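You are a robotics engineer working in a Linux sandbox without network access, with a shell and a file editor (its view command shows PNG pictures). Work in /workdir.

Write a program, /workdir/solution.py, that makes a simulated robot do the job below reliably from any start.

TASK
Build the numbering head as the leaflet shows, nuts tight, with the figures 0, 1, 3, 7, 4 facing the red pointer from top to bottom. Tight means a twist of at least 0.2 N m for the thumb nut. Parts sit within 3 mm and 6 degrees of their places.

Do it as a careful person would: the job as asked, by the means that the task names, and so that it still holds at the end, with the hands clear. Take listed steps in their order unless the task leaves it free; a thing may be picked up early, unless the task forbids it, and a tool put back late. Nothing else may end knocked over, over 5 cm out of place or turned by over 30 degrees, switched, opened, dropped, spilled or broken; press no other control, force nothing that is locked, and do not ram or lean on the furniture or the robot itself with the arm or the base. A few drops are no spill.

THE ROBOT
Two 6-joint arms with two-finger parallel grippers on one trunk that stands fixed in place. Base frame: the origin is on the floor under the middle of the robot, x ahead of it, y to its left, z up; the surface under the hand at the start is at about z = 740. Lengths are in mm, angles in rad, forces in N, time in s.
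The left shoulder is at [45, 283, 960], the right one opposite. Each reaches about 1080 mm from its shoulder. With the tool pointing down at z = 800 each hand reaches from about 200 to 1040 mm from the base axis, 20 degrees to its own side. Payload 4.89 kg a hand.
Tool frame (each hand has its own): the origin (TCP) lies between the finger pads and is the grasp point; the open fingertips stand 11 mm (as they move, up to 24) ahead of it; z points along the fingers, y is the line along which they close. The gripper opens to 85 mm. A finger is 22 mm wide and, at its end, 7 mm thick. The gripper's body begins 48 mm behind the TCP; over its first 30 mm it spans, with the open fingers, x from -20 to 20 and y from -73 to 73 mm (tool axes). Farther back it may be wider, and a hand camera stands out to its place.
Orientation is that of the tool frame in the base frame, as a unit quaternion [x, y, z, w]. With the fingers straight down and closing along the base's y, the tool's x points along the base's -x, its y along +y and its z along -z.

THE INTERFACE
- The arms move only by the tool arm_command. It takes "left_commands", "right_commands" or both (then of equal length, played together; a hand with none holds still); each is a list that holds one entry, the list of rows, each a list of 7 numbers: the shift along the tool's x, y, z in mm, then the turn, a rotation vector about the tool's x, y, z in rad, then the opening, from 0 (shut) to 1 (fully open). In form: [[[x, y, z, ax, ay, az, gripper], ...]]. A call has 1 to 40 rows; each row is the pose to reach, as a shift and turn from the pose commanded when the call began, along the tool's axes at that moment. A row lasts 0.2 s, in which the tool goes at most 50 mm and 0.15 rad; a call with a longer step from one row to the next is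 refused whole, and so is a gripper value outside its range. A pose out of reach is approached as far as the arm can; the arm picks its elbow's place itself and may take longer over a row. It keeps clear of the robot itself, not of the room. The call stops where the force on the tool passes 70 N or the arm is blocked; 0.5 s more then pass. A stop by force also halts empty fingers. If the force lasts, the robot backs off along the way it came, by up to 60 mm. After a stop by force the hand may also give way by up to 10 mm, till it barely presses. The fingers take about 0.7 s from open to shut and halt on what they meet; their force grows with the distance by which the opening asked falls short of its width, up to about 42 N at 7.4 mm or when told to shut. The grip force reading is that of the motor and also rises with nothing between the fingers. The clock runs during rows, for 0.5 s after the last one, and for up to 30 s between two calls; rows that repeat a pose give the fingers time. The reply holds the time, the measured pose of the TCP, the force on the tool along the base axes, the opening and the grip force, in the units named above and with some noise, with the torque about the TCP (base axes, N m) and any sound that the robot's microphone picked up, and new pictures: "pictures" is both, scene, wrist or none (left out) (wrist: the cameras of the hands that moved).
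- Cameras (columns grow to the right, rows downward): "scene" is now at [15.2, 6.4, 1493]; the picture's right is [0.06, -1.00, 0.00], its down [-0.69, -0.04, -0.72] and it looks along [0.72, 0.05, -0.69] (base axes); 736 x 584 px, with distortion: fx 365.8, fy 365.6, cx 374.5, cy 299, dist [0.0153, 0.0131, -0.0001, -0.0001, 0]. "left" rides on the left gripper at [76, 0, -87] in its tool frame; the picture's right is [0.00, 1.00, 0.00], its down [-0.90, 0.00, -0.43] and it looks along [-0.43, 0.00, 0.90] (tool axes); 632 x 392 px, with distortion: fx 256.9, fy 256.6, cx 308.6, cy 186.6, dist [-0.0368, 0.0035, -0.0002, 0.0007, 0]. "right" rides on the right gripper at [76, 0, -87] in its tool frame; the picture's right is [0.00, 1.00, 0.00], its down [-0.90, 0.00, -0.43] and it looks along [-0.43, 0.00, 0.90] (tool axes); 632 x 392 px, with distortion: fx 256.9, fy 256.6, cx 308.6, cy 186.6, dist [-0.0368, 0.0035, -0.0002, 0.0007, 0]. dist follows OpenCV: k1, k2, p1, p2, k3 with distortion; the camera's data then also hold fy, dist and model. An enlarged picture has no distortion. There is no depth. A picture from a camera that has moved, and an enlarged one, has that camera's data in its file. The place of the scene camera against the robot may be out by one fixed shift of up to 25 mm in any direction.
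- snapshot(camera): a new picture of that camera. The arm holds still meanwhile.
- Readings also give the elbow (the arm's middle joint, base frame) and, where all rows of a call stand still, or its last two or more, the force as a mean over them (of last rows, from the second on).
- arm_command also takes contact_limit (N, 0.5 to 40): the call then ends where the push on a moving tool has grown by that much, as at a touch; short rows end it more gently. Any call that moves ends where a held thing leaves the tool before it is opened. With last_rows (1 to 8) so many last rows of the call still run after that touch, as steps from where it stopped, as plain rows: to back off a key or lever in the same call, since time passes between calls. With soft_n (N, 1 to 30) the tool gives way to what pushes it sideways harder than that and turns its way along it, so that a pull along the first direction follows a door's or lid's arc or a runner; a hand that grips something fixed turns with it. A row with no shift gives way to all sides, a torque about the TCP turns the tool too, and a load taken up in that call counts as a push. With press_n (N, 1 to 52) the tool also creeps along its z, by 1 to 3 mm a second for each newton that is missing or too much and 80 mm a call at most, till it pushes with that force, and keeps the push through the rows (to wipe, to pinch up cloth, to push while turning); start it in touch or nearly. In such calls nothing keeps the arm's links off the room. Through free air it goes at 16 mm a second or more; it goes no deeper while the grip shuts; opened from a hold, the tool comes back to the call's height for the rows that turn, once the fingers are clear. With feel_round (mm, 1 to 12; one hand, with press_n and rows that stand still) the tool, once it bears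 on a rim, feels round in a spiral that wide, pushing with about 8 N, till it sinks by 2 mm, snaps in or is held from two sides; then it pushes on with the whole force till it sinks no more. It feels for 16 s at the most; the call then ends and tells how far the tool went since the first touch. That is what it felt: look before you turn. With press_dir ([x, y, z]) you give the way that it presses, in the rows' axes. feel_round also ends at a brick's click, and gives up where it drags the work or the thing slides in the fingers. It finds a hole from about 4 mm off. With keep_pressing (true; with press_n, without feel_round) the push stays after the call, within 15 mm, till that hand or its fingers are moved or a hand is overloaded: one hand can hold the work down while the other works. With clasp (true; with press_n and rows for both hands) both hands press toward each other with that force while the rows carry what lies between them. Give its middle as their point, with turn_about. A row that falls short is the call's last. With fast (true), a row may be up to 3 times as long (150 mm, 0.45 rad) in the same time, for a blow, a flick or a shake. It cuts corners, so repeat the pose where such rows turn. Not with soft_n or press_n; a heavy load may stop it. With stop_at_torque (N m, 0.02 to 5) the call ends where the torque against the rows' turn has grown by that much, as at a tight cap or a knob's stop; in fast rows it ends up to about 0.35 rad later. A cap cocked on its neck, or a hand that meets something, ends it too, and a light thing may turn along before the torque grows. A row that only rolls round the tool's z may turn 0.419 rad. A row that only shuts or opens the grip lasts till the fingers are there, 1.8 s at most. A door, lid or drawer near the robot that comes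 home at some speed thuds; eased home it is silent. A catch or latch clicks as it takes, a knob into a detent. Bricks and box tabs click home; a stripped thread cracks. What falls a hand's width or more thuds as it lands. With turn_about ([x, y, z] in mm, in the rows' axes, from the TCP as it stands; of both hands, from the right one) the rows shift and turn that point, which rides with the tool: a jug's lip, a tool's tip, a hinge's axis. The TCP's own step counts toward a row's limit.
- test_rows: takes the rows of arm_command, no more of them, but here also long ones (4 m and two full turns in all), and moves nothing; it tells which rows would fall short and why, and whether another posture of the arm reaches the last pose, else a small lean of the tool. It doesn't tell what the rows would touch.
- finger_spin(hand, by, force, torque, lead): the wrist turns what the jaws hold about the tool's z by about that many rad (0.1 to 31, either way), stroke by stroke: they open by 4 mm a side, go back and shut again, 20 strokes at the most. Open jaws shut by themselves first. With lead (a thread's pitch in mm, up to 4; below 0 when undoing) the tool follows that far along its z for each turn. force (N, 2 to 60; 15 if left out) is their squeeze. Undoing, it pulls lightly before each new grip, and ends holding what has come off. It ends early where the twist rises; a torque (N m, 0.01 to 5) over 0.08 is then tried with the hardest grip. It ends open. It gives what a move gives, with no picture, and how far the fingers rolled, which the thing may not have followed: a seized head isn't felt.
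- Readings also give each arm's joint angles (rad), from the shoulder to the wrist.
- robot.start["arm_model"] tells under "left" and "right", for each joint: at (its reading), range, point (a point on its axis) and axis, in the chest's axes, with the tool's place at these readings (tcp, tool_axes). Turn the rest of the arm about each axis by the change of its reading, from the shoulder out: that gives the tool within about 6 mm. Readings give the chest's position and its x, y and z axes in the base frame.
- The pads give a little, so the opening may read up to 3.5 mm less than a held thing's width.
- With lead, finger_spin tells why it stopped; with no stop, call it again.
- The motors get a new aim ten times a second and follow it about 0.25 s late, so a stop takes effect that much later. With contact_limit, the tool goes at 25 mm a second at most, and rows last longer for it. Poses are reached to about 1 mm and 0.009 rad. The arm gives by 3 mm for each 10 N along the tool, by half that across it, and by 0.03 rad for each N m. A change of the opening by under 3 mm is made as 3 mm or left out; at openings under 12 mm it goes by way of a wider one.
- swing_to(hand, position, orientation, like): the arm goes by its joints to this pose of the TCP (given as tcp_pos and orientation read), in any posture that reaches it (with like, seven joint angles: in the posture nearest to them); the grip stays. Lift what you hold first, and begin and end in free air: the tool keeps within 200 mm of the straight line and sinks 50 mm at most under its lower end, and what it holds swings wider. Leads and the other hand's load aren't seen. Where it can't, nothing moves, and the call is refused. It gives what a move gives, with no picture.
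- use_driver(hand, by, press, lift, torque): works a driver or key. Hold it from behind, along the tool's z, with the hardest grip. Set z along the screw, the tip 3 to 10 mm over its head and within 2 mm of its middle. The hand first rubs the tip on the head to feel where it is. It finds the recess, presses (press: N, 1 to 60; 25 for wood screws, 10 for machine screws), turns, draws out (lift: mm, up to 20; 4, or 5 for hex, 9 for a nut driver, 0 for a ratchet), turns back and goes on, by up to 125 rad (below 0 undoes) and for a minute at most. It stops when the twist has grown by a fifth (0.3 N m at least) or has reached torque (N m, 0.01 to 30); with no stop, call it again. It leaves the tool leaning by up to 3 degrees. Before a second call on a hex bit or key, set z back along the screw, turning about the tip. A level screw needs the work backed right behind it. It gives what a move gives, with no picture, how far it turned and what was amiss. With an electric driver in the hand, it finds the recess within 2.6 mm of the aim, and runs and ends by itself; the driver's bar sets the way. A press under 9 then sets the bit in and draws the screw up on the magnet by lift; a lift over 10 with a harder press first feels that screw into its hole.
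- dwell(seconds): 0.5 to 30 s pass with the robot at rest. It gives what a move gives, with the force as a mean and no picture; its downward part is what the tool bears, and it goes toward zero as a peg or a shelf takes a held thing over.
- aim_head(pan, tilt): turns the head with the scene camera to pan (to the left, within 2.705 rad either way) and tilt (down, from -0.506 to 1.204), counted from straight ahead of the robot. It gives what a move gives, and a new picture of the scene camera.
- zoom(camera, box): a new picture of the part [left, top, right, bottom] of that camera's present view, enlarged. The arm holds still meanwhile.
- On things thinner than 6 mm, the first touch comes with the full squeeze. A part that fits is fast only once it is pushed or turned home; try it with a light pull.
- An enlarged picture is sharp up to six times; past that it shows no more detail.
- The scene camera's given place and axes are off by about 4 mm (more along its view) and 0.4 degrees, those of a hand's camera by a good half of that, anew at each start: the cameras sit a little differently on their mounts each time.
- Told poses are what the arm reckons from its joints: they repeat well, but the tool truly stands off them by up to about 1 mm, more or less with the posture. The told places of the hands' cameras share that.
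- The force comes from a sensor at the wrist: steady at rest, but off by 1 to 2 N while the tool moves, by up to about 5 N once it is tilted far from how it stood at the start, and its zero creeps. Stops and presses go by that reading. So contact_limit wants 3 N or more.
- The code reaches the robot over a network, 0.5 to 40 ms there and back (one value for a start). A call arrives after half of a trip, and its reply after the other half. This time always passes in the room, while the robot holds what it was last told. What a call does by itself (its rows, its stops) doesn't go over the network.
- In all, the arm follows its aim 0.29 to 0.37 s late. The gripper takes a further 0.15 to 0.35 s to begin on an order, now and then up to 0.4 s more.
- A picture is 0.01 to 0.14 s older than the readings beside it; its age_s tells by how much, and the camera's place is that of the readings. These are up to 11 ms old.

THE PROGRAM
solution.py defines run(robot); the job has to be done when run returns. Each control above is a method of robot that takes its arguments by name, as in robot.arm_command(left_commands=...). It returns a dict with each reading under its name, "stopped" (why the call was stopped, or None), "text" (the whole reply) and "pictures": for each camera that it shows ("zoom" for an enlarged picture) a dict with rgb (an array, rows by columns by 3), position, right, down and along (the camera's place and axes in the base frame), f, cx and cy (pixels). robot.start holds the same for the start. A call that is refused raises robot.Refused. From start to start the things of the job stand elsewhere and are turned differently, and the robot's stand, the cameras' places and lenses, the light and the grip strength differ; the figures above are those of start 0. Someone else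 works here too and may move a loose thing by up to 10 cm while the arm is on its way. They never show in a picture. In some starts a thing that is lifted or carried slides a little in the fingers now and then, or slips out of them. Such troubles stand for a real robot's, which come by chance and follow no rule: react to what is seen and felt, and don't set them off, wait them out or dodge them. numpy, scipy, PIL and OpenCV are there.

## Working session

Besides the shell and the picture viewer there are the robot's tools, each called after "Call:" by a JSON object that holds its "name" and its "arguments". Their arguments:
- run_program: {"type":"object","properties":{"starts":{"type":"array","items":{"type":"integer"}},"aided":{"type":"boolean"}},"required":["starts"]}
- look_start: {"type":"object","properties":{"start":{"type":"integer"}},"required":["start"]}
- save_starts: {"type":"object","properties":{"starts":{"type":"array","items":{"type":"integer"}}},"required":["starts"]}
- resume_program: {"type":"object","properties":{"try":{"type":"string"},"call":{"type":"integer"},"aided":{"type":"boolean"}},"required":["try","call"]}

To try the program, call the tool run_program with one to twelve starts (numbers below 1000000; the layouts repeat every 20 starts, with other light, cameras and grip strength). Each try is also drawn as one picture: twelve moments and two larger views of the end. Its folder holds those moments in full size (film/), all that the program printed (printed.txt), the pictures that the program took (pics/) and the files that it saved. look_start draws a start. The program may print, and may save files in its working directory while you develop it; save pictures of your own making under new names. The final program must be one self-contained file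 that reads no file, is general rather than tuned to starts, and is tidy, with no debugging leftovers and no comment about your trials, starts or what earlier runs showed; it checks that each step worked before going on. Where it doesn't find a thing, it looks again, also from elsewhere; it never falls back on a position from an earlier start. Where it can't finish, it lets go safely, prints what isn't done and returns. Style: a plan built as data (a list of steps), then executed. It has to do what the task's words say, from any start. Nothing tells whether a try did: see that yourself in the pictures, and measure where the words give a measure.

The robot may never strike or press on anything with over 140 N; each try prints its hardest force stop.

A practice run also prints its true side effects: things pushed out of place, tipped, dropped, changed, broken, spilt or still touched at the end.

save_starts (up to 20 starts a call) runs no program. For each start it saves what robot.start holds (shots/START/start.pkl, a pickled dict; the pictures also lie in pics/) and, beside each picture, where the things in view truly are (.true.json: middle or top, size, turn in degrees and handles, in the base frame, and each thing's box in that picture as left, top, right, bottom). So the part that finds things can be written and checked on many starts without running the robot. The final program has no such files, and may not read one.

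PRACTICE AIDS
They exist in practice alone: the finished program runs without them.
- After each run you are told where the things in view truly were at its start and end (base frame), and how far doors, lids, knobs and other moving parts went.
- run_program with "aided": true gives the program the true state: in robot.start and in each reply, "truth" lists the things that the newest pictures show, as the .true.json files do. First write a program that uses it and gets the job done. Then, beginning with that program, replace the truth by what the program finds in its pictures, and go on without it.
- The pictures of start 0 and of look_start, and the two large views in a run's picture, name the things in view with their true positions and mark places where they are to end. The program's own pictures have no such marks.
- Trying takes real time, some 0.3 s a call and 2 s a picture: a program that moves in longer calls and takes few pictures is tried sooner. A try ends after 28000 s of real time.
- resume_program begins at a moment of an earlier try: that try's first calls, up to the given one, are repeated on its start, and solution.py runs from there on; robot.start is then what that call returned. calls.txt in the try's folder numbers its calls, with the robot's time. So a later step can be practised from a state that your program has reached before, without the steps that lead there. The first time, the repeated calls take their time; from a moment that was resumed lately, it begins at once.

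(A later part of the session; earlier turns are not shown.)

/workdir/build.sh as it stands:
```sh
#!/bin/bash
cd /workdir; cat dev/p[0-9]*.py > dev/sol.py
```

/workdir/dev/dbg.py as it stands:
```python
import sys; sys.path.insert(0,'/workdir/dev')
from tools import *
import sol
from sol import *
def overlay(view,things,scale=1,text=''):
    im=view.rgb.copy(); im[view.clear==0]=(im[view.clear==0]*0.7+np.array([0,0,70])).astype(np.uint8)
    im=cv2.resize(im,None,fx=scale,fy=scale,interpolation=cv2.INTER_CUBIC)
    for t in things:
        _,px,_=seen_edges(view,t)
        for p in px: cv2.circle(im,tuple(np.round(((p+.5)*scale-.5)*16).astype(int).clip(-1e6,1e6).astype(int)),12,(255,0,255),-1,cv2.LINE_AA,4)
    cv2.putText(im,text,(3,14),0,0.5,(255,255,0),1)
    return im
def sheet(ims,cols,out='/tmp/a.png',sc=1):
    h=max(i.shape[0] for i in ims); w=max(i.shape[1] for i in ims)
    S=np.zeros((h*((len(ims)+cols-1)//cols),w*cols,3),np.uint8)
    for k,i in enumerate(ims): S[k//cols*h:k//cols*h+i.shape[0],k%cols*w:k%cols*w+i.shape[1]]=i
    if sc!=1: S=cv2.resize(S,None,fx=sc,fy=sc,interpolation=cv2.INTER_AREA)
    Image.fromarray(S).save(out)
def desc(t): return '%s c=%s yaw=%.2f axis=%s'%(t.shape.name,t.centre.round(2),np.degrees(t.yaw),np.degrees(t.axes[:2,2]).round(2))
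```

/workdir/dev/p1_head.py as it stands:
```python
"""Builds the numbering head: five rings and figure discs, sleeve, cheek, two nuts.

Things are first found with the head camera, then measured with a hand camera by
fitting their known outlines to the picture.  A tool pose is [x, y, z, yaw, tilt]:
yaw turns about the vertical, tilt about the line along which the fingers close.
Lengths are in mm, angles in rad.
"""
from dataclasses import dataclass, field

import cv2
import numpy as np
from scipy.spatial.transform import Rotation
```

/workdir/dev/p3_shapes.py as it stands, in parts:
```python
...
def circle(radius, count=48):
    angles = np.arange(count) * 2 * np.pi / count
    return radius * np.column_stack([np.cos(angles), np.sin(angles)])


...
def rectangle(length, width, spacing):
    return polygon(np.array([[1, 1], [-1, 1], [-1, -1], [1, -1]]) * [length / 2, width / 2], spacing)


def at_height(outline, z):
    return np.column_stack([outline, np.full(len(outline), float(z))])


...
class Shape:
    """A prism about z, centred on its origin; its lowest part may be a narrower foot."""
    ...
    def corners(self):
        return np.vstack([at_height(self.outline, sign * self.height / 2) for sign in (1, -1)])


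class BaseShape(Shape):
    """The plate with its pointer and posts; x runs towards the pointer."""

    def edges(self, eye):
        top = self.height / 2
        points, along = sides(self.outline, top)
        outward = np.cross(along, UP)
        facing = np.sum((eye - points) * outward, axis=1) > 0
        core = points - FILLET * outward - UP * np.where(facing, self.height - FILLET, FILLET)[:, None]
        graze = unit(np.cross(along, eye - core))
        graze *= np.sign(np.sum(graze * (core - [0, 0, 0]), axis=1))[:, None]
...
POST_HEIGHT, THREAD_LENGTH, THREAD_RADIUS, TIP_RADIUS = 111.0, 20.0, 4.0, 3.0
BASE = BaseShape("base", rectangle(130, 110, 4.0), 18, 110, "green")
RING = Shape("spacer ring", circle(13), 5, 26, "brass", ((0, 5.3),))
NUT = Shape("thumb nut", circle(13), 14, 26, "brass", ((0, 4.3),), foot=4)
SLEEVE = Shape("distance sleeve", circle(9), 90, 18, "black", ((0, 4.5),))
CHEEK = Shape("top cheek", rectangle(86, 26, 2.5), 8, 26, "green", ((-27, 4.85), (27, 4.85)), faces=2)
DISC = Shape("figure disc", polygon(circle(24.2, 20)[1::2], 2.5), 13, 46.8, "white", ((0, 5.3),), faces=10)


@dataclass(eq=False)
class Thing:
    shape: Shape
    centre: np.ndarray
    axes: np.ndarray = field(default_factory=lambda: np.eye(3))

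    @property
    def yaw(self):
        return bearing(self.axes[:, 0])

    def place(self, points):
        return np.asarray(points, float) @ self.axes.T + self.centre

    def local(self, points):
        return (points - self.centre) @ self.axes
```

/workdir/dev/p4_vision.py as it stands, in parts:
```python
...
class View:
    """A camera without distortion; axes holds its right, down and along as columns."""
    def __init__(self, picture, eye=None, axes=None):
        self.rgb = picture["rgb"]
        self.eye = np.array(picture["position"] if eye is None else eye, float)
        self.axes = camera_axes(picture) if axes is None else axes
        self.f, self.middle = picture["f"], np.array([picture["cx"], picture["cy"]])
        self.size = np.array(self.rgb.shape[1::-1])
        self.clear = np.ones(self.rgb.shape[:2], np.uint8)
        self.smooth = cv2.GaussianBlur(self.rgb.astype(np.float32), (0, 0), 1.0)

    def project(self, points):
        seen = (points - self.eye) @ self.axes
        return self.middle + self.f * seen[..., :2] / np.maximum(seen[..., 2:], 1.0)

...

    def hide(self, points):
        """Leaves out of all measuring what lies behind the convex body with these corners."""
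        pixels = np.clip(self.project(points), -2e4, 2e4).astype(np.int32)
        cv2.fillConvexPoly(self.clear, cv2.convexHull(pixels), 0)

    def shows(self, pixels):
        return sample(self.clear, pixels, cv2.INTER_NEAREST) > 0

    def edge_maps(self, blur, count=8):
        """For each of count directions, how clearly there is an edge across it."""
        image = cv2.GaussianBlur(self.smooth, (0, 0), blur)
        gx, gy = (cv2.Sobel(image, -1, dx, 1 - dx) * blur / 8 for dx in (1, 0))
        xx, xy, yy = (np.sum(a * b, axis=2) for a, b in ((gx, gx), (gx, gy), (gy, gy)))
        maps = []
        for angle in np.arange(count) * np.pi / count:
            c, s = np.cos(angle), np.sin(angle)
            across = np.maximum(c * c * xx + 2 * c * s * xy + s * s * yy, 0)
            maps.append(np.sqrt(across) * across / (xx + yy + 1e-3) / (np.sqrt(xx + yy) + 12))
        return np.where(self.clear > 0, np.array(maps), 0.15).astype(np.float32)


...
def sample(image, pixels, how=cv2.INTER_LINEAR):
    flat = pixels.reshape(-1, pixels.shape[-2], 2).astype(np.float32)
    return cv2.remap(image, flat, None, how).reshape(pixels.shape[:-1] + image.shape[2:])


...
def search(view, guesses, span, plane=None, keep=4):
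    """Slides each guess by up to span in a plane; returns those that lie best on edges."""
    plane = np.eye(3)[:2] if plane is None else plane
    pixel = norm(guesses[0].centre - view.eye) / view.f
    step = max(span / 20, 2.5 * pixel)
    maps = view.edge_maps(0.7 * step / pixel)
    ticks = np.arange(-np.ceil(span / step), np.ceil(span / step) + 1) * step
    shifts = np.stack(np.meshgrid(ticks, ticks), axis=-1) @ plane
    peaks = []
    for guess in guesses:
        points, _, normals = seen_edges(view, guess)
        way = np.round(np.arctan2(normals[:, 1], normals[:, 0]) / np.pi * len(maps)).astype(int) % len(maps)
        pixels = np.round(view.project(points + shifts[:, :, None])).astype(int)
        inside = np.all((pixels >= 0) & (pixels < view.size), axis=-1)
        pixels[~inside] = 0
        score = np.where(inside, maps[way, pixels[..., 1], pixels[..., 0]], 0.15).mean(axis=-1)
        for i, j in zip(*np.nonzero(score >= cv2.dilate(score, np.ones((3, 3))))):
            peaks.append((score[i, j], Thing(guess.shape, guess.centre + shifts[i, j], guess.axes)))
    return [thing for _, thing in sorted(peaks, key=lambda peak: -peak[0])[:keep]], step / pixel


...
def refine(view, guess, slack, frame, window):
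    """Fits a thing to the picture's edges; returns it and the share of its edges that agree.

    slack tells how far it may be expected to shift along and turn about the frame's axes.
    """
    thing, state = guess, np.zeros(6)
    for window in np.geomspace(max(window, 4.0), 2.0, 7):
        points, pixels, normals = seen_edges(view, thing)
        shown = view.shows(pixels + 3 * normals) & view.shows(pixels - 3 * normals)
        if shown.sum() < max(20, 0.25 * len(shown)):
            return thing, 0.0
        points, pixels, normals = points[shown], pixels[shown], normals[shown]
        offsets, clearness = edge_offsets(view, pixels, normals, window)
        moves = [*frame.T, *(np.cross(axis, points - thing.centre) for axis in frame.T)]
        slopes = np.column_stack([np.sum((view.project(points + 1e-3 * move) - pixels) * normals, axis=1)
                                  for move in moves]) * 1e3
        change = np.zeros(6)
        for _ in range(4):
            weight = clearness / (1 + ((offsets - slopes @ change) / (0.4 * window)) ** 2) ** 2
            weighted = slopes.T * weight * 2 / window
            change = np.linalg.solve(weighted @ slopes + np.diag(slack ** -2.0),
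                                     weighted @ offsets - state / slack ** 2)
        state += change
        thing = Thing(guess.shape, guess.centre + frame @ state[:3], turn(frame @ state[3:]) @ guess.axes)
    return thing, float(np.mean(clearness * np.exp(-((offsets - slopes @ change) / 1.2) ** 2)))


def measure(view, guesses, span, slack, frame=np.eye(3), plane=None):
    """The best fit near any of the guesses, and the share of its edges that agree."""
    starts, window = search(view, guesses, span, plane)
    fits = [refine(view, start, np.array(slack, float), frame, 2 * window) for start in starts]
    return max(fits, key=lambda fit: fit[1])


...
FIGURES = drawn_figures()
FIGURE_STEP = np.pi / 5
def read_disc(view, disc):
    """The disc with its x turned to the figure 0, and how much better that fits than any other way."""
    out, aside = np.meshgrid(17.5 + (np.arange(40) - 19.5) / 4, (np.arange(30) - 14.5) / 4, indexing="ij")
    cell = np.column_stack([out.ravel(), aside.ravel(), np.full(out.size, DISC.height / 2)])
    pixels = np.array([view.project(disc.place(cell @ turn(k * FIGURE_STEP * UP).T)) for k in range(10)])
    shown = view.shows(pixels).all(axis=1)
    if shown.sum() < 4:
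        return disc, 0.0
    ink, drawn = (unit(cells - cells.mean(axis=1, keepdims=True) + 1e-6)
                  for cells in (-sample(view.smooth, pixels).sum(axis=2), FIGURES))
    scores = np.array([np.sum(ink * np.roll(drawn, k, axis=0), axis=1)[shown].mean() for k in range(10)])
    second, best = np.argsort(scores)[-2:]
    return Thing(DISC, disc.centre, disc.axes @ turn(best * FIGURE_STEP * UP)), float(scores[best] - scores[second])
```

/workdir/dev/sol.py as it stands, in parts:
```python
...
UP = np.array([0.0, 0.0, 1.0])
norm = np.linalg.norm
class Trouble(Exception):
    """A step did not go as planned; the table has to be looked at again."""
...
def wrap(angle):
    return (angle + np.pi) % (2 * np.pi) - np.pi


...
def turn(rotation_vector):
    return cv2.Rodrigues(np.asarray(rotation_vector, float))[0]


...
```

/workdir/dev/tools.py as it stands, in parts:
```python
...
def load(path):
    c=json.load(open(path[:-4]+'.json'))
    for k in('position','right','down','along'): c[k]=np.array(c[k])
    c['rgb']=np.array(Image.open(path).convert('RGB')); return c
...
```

View /tmp/a.png

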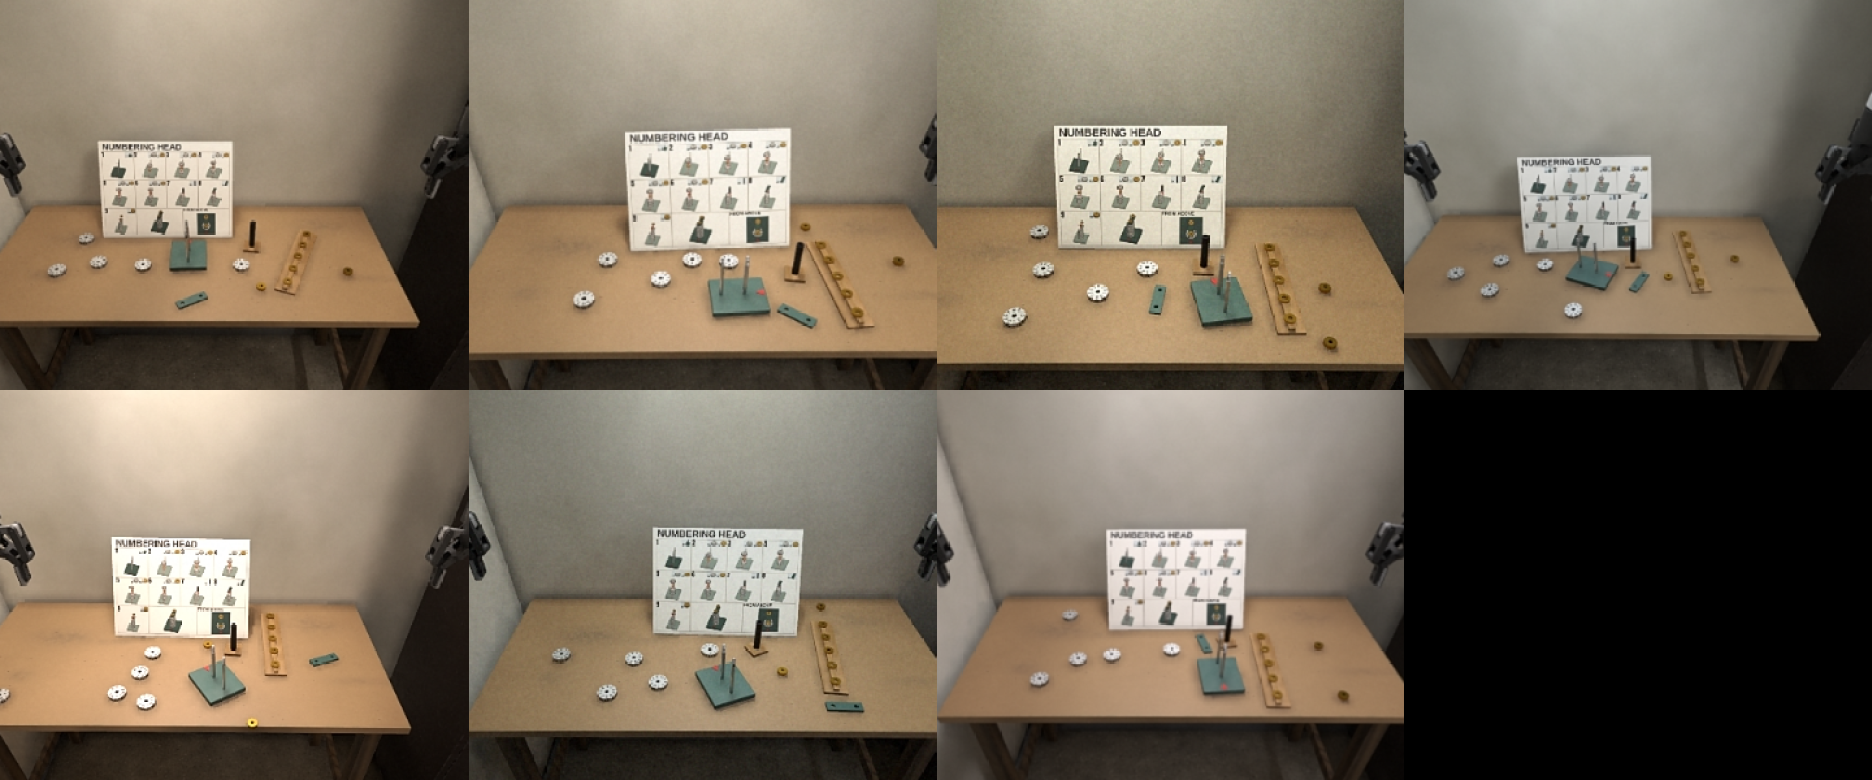

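```bash
cd /workdir && python - <<'E'
s=open('dev/p4_vision.py').read()
s=s.replace("self.clear = np.ones(self.rgb.shape[:2], np.uint8)","self.cover = np.zeros(self.rgb.shape[:2], np.float32)")
old=s[s.index("    def hide(self"):s.index("    def edge_maps")]
new='''    def hide(self, points):
        """Leaves out of all measuring what lies behind the convex body with these corners."""
        pixels = np.clip(self.project(points), -2e4, 2e4).astype(np.int32)
        body = cv2.fillConvexPoly(np.zeros_like(self.cover), cv2.convexHull(pixels), float(points[:, 2].max()))
        self.cover = np.maximum(self.cover, cv2.dilate(body, np.ones((5, 5))))

    def shows(self, points):
        pixels = self.project(points)
        inside = np.all((pixels >= 2) & (pixels < self.size - 3), axis=-1)
        return inside & (points[..., 2] > sample(self.cover, pixels, cv2.INTER_NEAREST))

'''
s=s.replace(old,new)
s=s.replace("return np.where(self.clear > 0, np.array(maps), 0.15).astype(np.float32)","return np.array(maps, np.float32)")
old=s[s.index("        pixels = np.round(view.project(points + shifts"):s.index("        for i, j in zip(*np.nonzero")]
new='''        points = points + shifts[:, :, None]
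        column, row = np.moveaxis(np.clip(np.round(view.project(points)), 0, view.size - 1).astype(int), -1, 0)
        score = np.where(view.shows(points), maps[way, row, column], 0.15).mean(axis=-1)
'''
s=s.replace(old,new)
s=s.replace("shown = view.shows(pixels + 3 * normals) & view.shows(pixels - 3 * normals)","shown = view.shows(points)")
s=s.replace('''    pixels = np.array([view.project(disc.place(cell @ turn(k * FIGURE_STEP * UP).T)) for k in range(10)])
    shown = view.shows(pixels).all(axis=1)
''','''    points = np.array([disc.place(cell @ turn(k * FIGURE_STEP * UP).T) for k in range(10)])
    shown = view.shows(points).all(axis=1)
''').replace("(-sample(view.smooth, pixels).sum(axis=2), FIGURES)","(-sample(view.smooth, view.project(points)).sum(axis=2), FIGURES)")
open('dev/p4_vision.py','w').write(s)

s=open('dev/p3_shapes.py').read()
s=s.replace('''        return np.vstack([at_height(self.outline, sign * self.height / 2) for sign in (1, -1)])

''','''        return np.vstack([at_height(self.outline, sign * self.height / 2) for sign in (1, -1)])

    @cached_property
    def skin(self):
        """Points all over its top and sides, for keeping clear of it."""
        spacing = max(4.0, self.width / 30)
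        x, y = np.meshgrid(*(np.arange(-limit, limit, spacing) for limit in self.outline.max(axis=0)))
        inside = [cv2.pointPolygonTest(np.float32(self.outline), xy, False) > 0 for xy in zip(x.flat, y.flat)]
        levels = np.linspace(self.height / 2, -self.height / 2, int(self.height / 6) + 1)
        return np.vstack([at_height(np.column_stack([x.flat, y.flat])[inside], self.height / 2)]
                         + [at_height(self.outline[::2], z) for z in levels])

''')
s=s.replace('''((0, 5.3),), faces=10)
''','''((0, 5.3),), faces=10)
POST = Shape("post", circle(5, 16), POST_HEIGHT, 10, "steel")
BOARD = Shape("spacer board", rectangle(300, 60, 2.5), 8, 60, "wood")
RAIL = Shape("rail", rectangle(290, 14, 2.0), 8, 14, "wood")
STAND = Shape("peg stand", circle(35), 10, 70, "wood")
PEG = Shape("peg", circle(4, 16), 20, 8, "wood")
LEAFLET = Shape("leaflet", rectangle(298, 421, 6.0), 2, 421, "white")

TABLE_Z = 740.0
PLATE_Z = TABLE_Z + BASE.height
TIP_Z = PLATE_Z + POST_HEIGHT
RAIL_Z = TABLE_Z + BOARD.height + RAIL.height
RING_PITCH = 60.0
LEAFLET_LEAN = 0.48
''')
s=s.replace('''        return (points - self.centre) @ self.axes
''','''        return (points - self.centre) @ self.axes

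    def corners(self):
        return self.place(self.shape.corners())

    def distance(self, other):
        return norm((self.centre - other.centre)[:2])


def standing(shape, spot, floor=TABLE_Z, yaw=0.0):
    return Thing(shape, np.array([spot[0], spot[1], floor + shape.height / 2]), turn(yaw * UP))
''')
open('dev/p3_shapes.py','w').write(s)
s=open('dev/p1_head.py').read()
s=s.replace("from dataclasses import dataclass, field\n","from dataclasses import dataclass, field\nfrom functools import cached_property\n")
open('dev/p1_head.py','w').write(s)
s=open('dev/dbg.py').read()
s=s.replace("view.clear==0","view.cover>0")
open('dev/dbg.py','w').write(s)
E
cat > dev/p5_survey.py <<'E'
# ---------------------------------------------------------------- finding things on the table

CELL = 2.0
CORNER = np.array([450.0, -900.0])
GRID = np.stack(np.meshgrid(np.arange(450, 1300, CELL), np.arange(-900, 900, CELL), [0.0], indexing="ij"), -1)[:, :, 0]


def colours(view, table):
    """Which pixels have which of the things' colours, judged against the table's own."""
    logs = np.log(view.smooth + 8)
    tint = np.dstack([logs[..., 0] - logs[..., 1], logs[..., 1] - logs[..., 2], logs.mean(axis=2)])
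    points = GRID + TABLE_Z * UP
    wood = np.median(sample(tint, view.project(points))[table & view.shows(points)], axis=0)
    red, yellow, light = np.moveaxis(tint - wood, 2, 0)
    return {"wood": (abs(red) < 0.07) & (abs(yellow) < 0.1) & (light > -0.7),
            "white": (red < -0.08) & (red > -0.32) & (yellow < -0.13) & (light > -0.7),
            "green": (red < -0.3) & (light < 0.2),
            "brass": (yellow > 0.33) & (light > -1.3),
            "black": light < -1.1}


class TableMap:
    """The colours that some views show, laid out as if seen from straight above."""

    def __init__(self, views, table=None):
        middle = (abs(GRID[..., 0] - 820) < 140) & (abs(GRID[..., 1]) < 450)
        self.views = views
        self.colours = [colours(view, middle if table is None else table) for view in views]
        self.table = table
        if table is None:
            wood = largest_patch(self.layer("wood", TABLE_Z, hidden_too=True), 12)
            corners = cv2.boxPoints(cv2.minAreaRect(cv2.findNonZero(wood)))
            self.table = cv2.fillConvexPoly(np.zeros_like(wood), corners.astype(np.int32), 1) > 0

    def layer(self, colour, z, hidden_too=False):
        """Where the colour is seen, if it lies at that height."""
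        points, found = GRID + z * UP, np.zeros(GRID.shape[:2], bool)
        for view, classes in zip(self.views, self.colours):
            seen = sample(classes[colour].astype(np.uint8), view.project(points), cv2.INTER_NEAREST) > 0
            found |= seen if hidden_too else seen & view.shows(points)
        return (found if self.table is None else found & self.table).astype(np.uint8)

    def hide(self, points):
        for view in self.views:
            view.hide(points)

    def shows(self, thing):
        return any(view.shows(thing.corners()).mean() > 0.8 for view in self.views)

    def best_view(self, thing):
        return max(self.views, key=lambda view: view.shows(thing.corners()).mean()
                   - 0.1 * norm(view.project(thing.centre) / view.size - 0.5))

    def leaflet(self):
        """A first guess at the leaflet, from its white foot."""
        white = cv2.morphologyEx(self.layer("white", TABLE_Z), cv2.MORPH_CLOSE, np.ones((7, 7)))
        patch = GRID[largest_patch(filled(white), 70) > 0]
        foot = patch[patch[:, 0] < patch[:, 0].min() + 40]
        axes = turn([0, LEAFLET_LEAN - np.pi / 2, 0])
        centre = np.array([foot[:, 0].min() + 5, (foot[:, 1].min() + foot[:, 1].max()) / 2, TABLE_Z])
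        return Thing(LEAFLET, centre + LEAFLET.outline[:, 0].max() * axes[:, 0], axes)

    def base(self):
        """Where the plate of the base lies, roughly."""
        share = cv2.blur(self.layer("green", PLATE_Z - 5).astype(np.float32), (65, 65))
        if share.max() < 0.4:
            raise Trouble("the base isn't seen")
        return GRID.reshape(-1, 3)[share.argmax()]

    def matches(self, colour, z, outline, yaws=(0.0,), least=0.55):
        """Places and yaws at which an outline is well filled with the colour."""
        layer = self.layer(colour, z).astype(np.float32)
        shares = []
        for yaw in yaws:
            corners = (at_height(outline, 0) @ turn(yaw * UP).T)[:, 1::-1] / CELL + 25
            kernel = cv2.fillConvexPoly(np.zeros((51, 51), np.float32), np.round(corners).astype(np.int32), 1)
            shares.append(cv2.filter2D(layer, -1, kernel / kernel.sum()))
        best = np.argmax(shares, axis=0)
        return [(GRID[at], yaws[best[at]]) for at in peaks(np.max(shares, axis=0), least, 1.7 * outline.max())]

    def sleeves(self):
        """Places where something black stands upright."""
        points = GRID + (TABLE_Z + 15) * UP
        shares = []
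        for view, classes in zip(self.views, self.colours):
            black = cv2.blur(classes["black"].astype(np.float32), (5, 5))
            column = np.mean([sample(black, view.project(points + z * UP)) for z in range(-5, 86, 10)], axis=0)
            shares.append(column * self.table * view.shows(points))
        return [GRID[at] for at in peaks(np.max(shares, axis=0), 0.6, 150)]

    def parts(self):
        """All loose parts that are seen."""
        yaws = np.arange(18) * np.pi / 18
        guesses = [[standing(DISC, spot, yaw=yaw) for yaw in (0, 0.2, 0.4)]
                   for spot, _ in self.matches("white", TABLE_Z + 13, circle(22), least=0.45)]
        guesses += [[standing(CHEEK, spot, yaw=yaw + more) for more in (-0.1, 0, 0.1)]
                    for spot, yaw in self.matches("green", TABLE_Z + 7, CHEEK.outline, yaws, 0.45)]
        guesses += [[standing(RING, spot, RAIL_Z), standing(NUT, spot)]
                    for spot, _ in self.matches("brass", TABLE_Z + 15, circle(13), least=0.4)]
        guesses += [[standing(SLEEVE, spot, TABLE_Z + STAND.height)] for spot in self.sleeves()]
        fits = [max((measure(self.best_view(guess), [guess], 12, LYING_FLAT) for guess in group),
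                    key=lambda fit: fit[1]) for group in guesses]
        return [thing for thing, quality in sorted(fits, key=lambda fit: -fit[1]) if quality > 0.3]


LYING_FLAT = (5, 5, 0.1, 0.001, 0.001, 0.1)


def filled(mask):
    outlines, _ = cv2.findContours(mask, cv2.RETR_EXTERNAL, cv2.CHAIN_APPROX_SIMPLE)
    return cv2.drawContours(mask.copy(), outlines, -1, 1, cv2.FILLED)


def largest_patch(mask, narrowest):
    """The largest connected patch of the mask, without its thin offshoots."""
    mask = cv2.morphologyEx(mask, cv2.MORPH_OPEN, np.ones((int(narrowest / CELL) | 1,) * 2))
    count, labels, stats, _ = cv2.connectedComponentsWithStats(mask)
    if count < 2:
        raise Trouble("the table or the leaflet isn't seen")
    return (labels == 1 + stats[1:, cv2.CC_STAT_AREA].argmax()).astype(np.uint8)


def peaks(score, least, apart):
    """The grid cells where the score is highest, no two of them close together."""
    score, found = cv2.GaussianBlur(score.astype(np.float32), (0, 0), 1.0), []
    while score.max() > least and len(found) < 12:
        found.append(np.unravel_index(score.argmax(), score.shape))
        cv2.circle(score, (int(found[-1][1]), int(found[-1][0])), int(apart / CELL), 0, cv2.FILLED)
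    return found


E
./build.sh; cat > dev/t6.py <<'E'
import sys,time; sys.path.insert(0,'dev')
from dbg import *
ims=[]
SH={3:[-7.7,-6.7,-18.6],5:[-5.6,-14.6,-21.8],6:[8.6,-2.8,-13.5],7:[-2.3,-9.1,-20.4],14:[-17.8,2.2,-10.3],15:[-15.6,9.8,-16.3],18:[-.8,-6,-15]}
for s in SH:
    pics,tr=pickle.load(open(f'runs/009_start{s}/survey.pkl','rb')); t0=time.time()
    vs=[View(p,eye=p['position']+SH[s]) for p in pics[1:]]
    m=TableMap(vs); g=m.leaflet()
    c=load(f'runs/009_start{s}/pics/003_scene.png'); w=View(c,eye=c['position']+SH[s])
    L,q=measure(w,[g],25,(10,10,1,.002,.03,.05)); print(s,'leaflet',g.centre.round(),L.centre.round(),round(q,2),np.degrees(L.yaw).round(1),np.degrees(np.arccos(L.axes[2,0])).round(1))
    m.hide(L.corners())
    sp=m.base(); B,q=measure(m.best_view(standing(BASE,sp)),[standing(BASE,sp,yaw=a) for a in np.arange(36)*np.pi/18],20,LYING_FLAT)
    T=[t for t in tr[0] if 'base' in t['name']][0]; print('  base',(sp[:2]-T['centre'][:2]).round(),(B.centre-T['centre'])[:2].round(1),np.degrees(wrap(B.yaw-np.radians(T['yaw']-90))).round(1),round(q,2))
    m.hide(B.corners())
    P=m.parts(); out=[]
    for p in P:
        T=min(tr[0],key=lambda t:norm(p.centre[:2]-t['centre'][:2])+100*(t['name']!=p.shape.name)); out.append('%s %.0f'%(p.shape.name.split()[1],norm(p.centre[:2]-T['centre'][:2])))
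    print('  ',len(P),sorted(out),round(time.time()-t0,1))
    ims.append(overlay(w,P+[B,L],2)[300:800,200:1300])
sheet(ims,2,sc=.8)
E
python dev/t6.py
```

```text
3 leaflet [1076.  194.  872.] [1075.  188.  874.] 0.86 0.4 28.7
  base [ 0. -8.] [16.9  1.5] -180.0 0.67
   14 ['cheek 2', 'disc 0', 'disc 0', 'disc 1', 'disc 1', 'disc 2', 'nut 2', 'nut 3', 'ring 3', 'ring 3', 'ring 3', 'ring 3', 'ring 3', 'sleeve 3'] 10.2
5 leaflet [1004.  -55.  872.] [1006.  -51.  874.] 0.77 3.2 28.0
  base [-4. -2.] [-1.2 -0.9] 0.7 0.8
   14 ['cheek 1', 'disc 1', 'disc 1', 'disc 2', 'disc 2', 'disc 3', 'nut 2', 'nut 3', 'ring 0', 'ring 1', 'ring 1', 'ring 1', 'ring 1', 'sleeve 1'] 8.7
6 leaflet [1028.  112.  872.] [1026.   92.  874.] 0.59 -0.1 29.1
  base [-4. -2.] [-0.8  0.4] 0.0 0.8
   18 ['cheek 1', 'disc 0', 'disc 1', 'disc 1', 'disc 1', 'disc 2', 'disc 200', 'disc 204', 'disc 294', 'disc 86', 'nut 1', 'nut 1', 'ring 1', 'ring 1', 'ring 2', 'ring 2', 'ring 2', 'sleeve 1'] 9.4
7 leaflet [1004.  196.  872.] [958. 189. 872.] 0.47 -0.6 27.6
  base [-17.  -2.] [-7.2 -2.3] 0.0 0.54
   17 ['cheek 3', 'disc 1', 'disc 1', 'disc 1', 'disc 100', 'disc 156', 'disc 177', 'disc 2', 'disc 3', 'nut 3', 'nut 6', 'ring 4', 'ring 5', 'ring 5', 'ring 5', 'ring 5', 'sleeve 2'] 8.8
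14 leaflet [1020.  180.  872.] [1023.  149.  874.] 0.85 -1.4 28.8
  base [-9. -1.] [-1.7 -0.6] -0.8 0.83
   15 ['cheek 6', 'disc 1', 'disc 1', 'disc 1', 'disc 194', 'disc 2', 'disc 3', 'nut 3', 'nut 4', 'ring 5', 'ring 5', 'ring 5', 'ring 5', 'ring 6', 'sleeve 4'] 9.5
15 leaflet [1024.  -17.  872.] [1025.  -23.  873.] 0.55 -2.3 28.2
  base [-6. -1.] [-1.1 -0.4] -0.5 0.73
   18 ['cheek 2', 'disc 1', 'disc 1', 'disc 1', 'disc 1', 'disc 104', 'disc 2', 'disc 67', 'disc 67', 'nut 0', 'nut 0', 'nut 1', 'ring 1', 'ring 1', 'ring 2', 'ring 2', 'ring 2', 'sleeve 1'] 9.3
18 leaflet [1076.  -21.  872.] [1073.  -44.  873.] 0.8 0.5 28.5
  base [-2. -7.] [ 0.3 -2.1] -6.8 0.44
   14 ['cheek 2', 'disc 0', 'disc 1', 'disc 1', 'disc 2', 'disc 2', 'nut 1', 'nut 1', 'ring 0', 'ring 0', 'ring 0', 'ring 1', 'ring 1', 'sleeve 1'] 9.5
```

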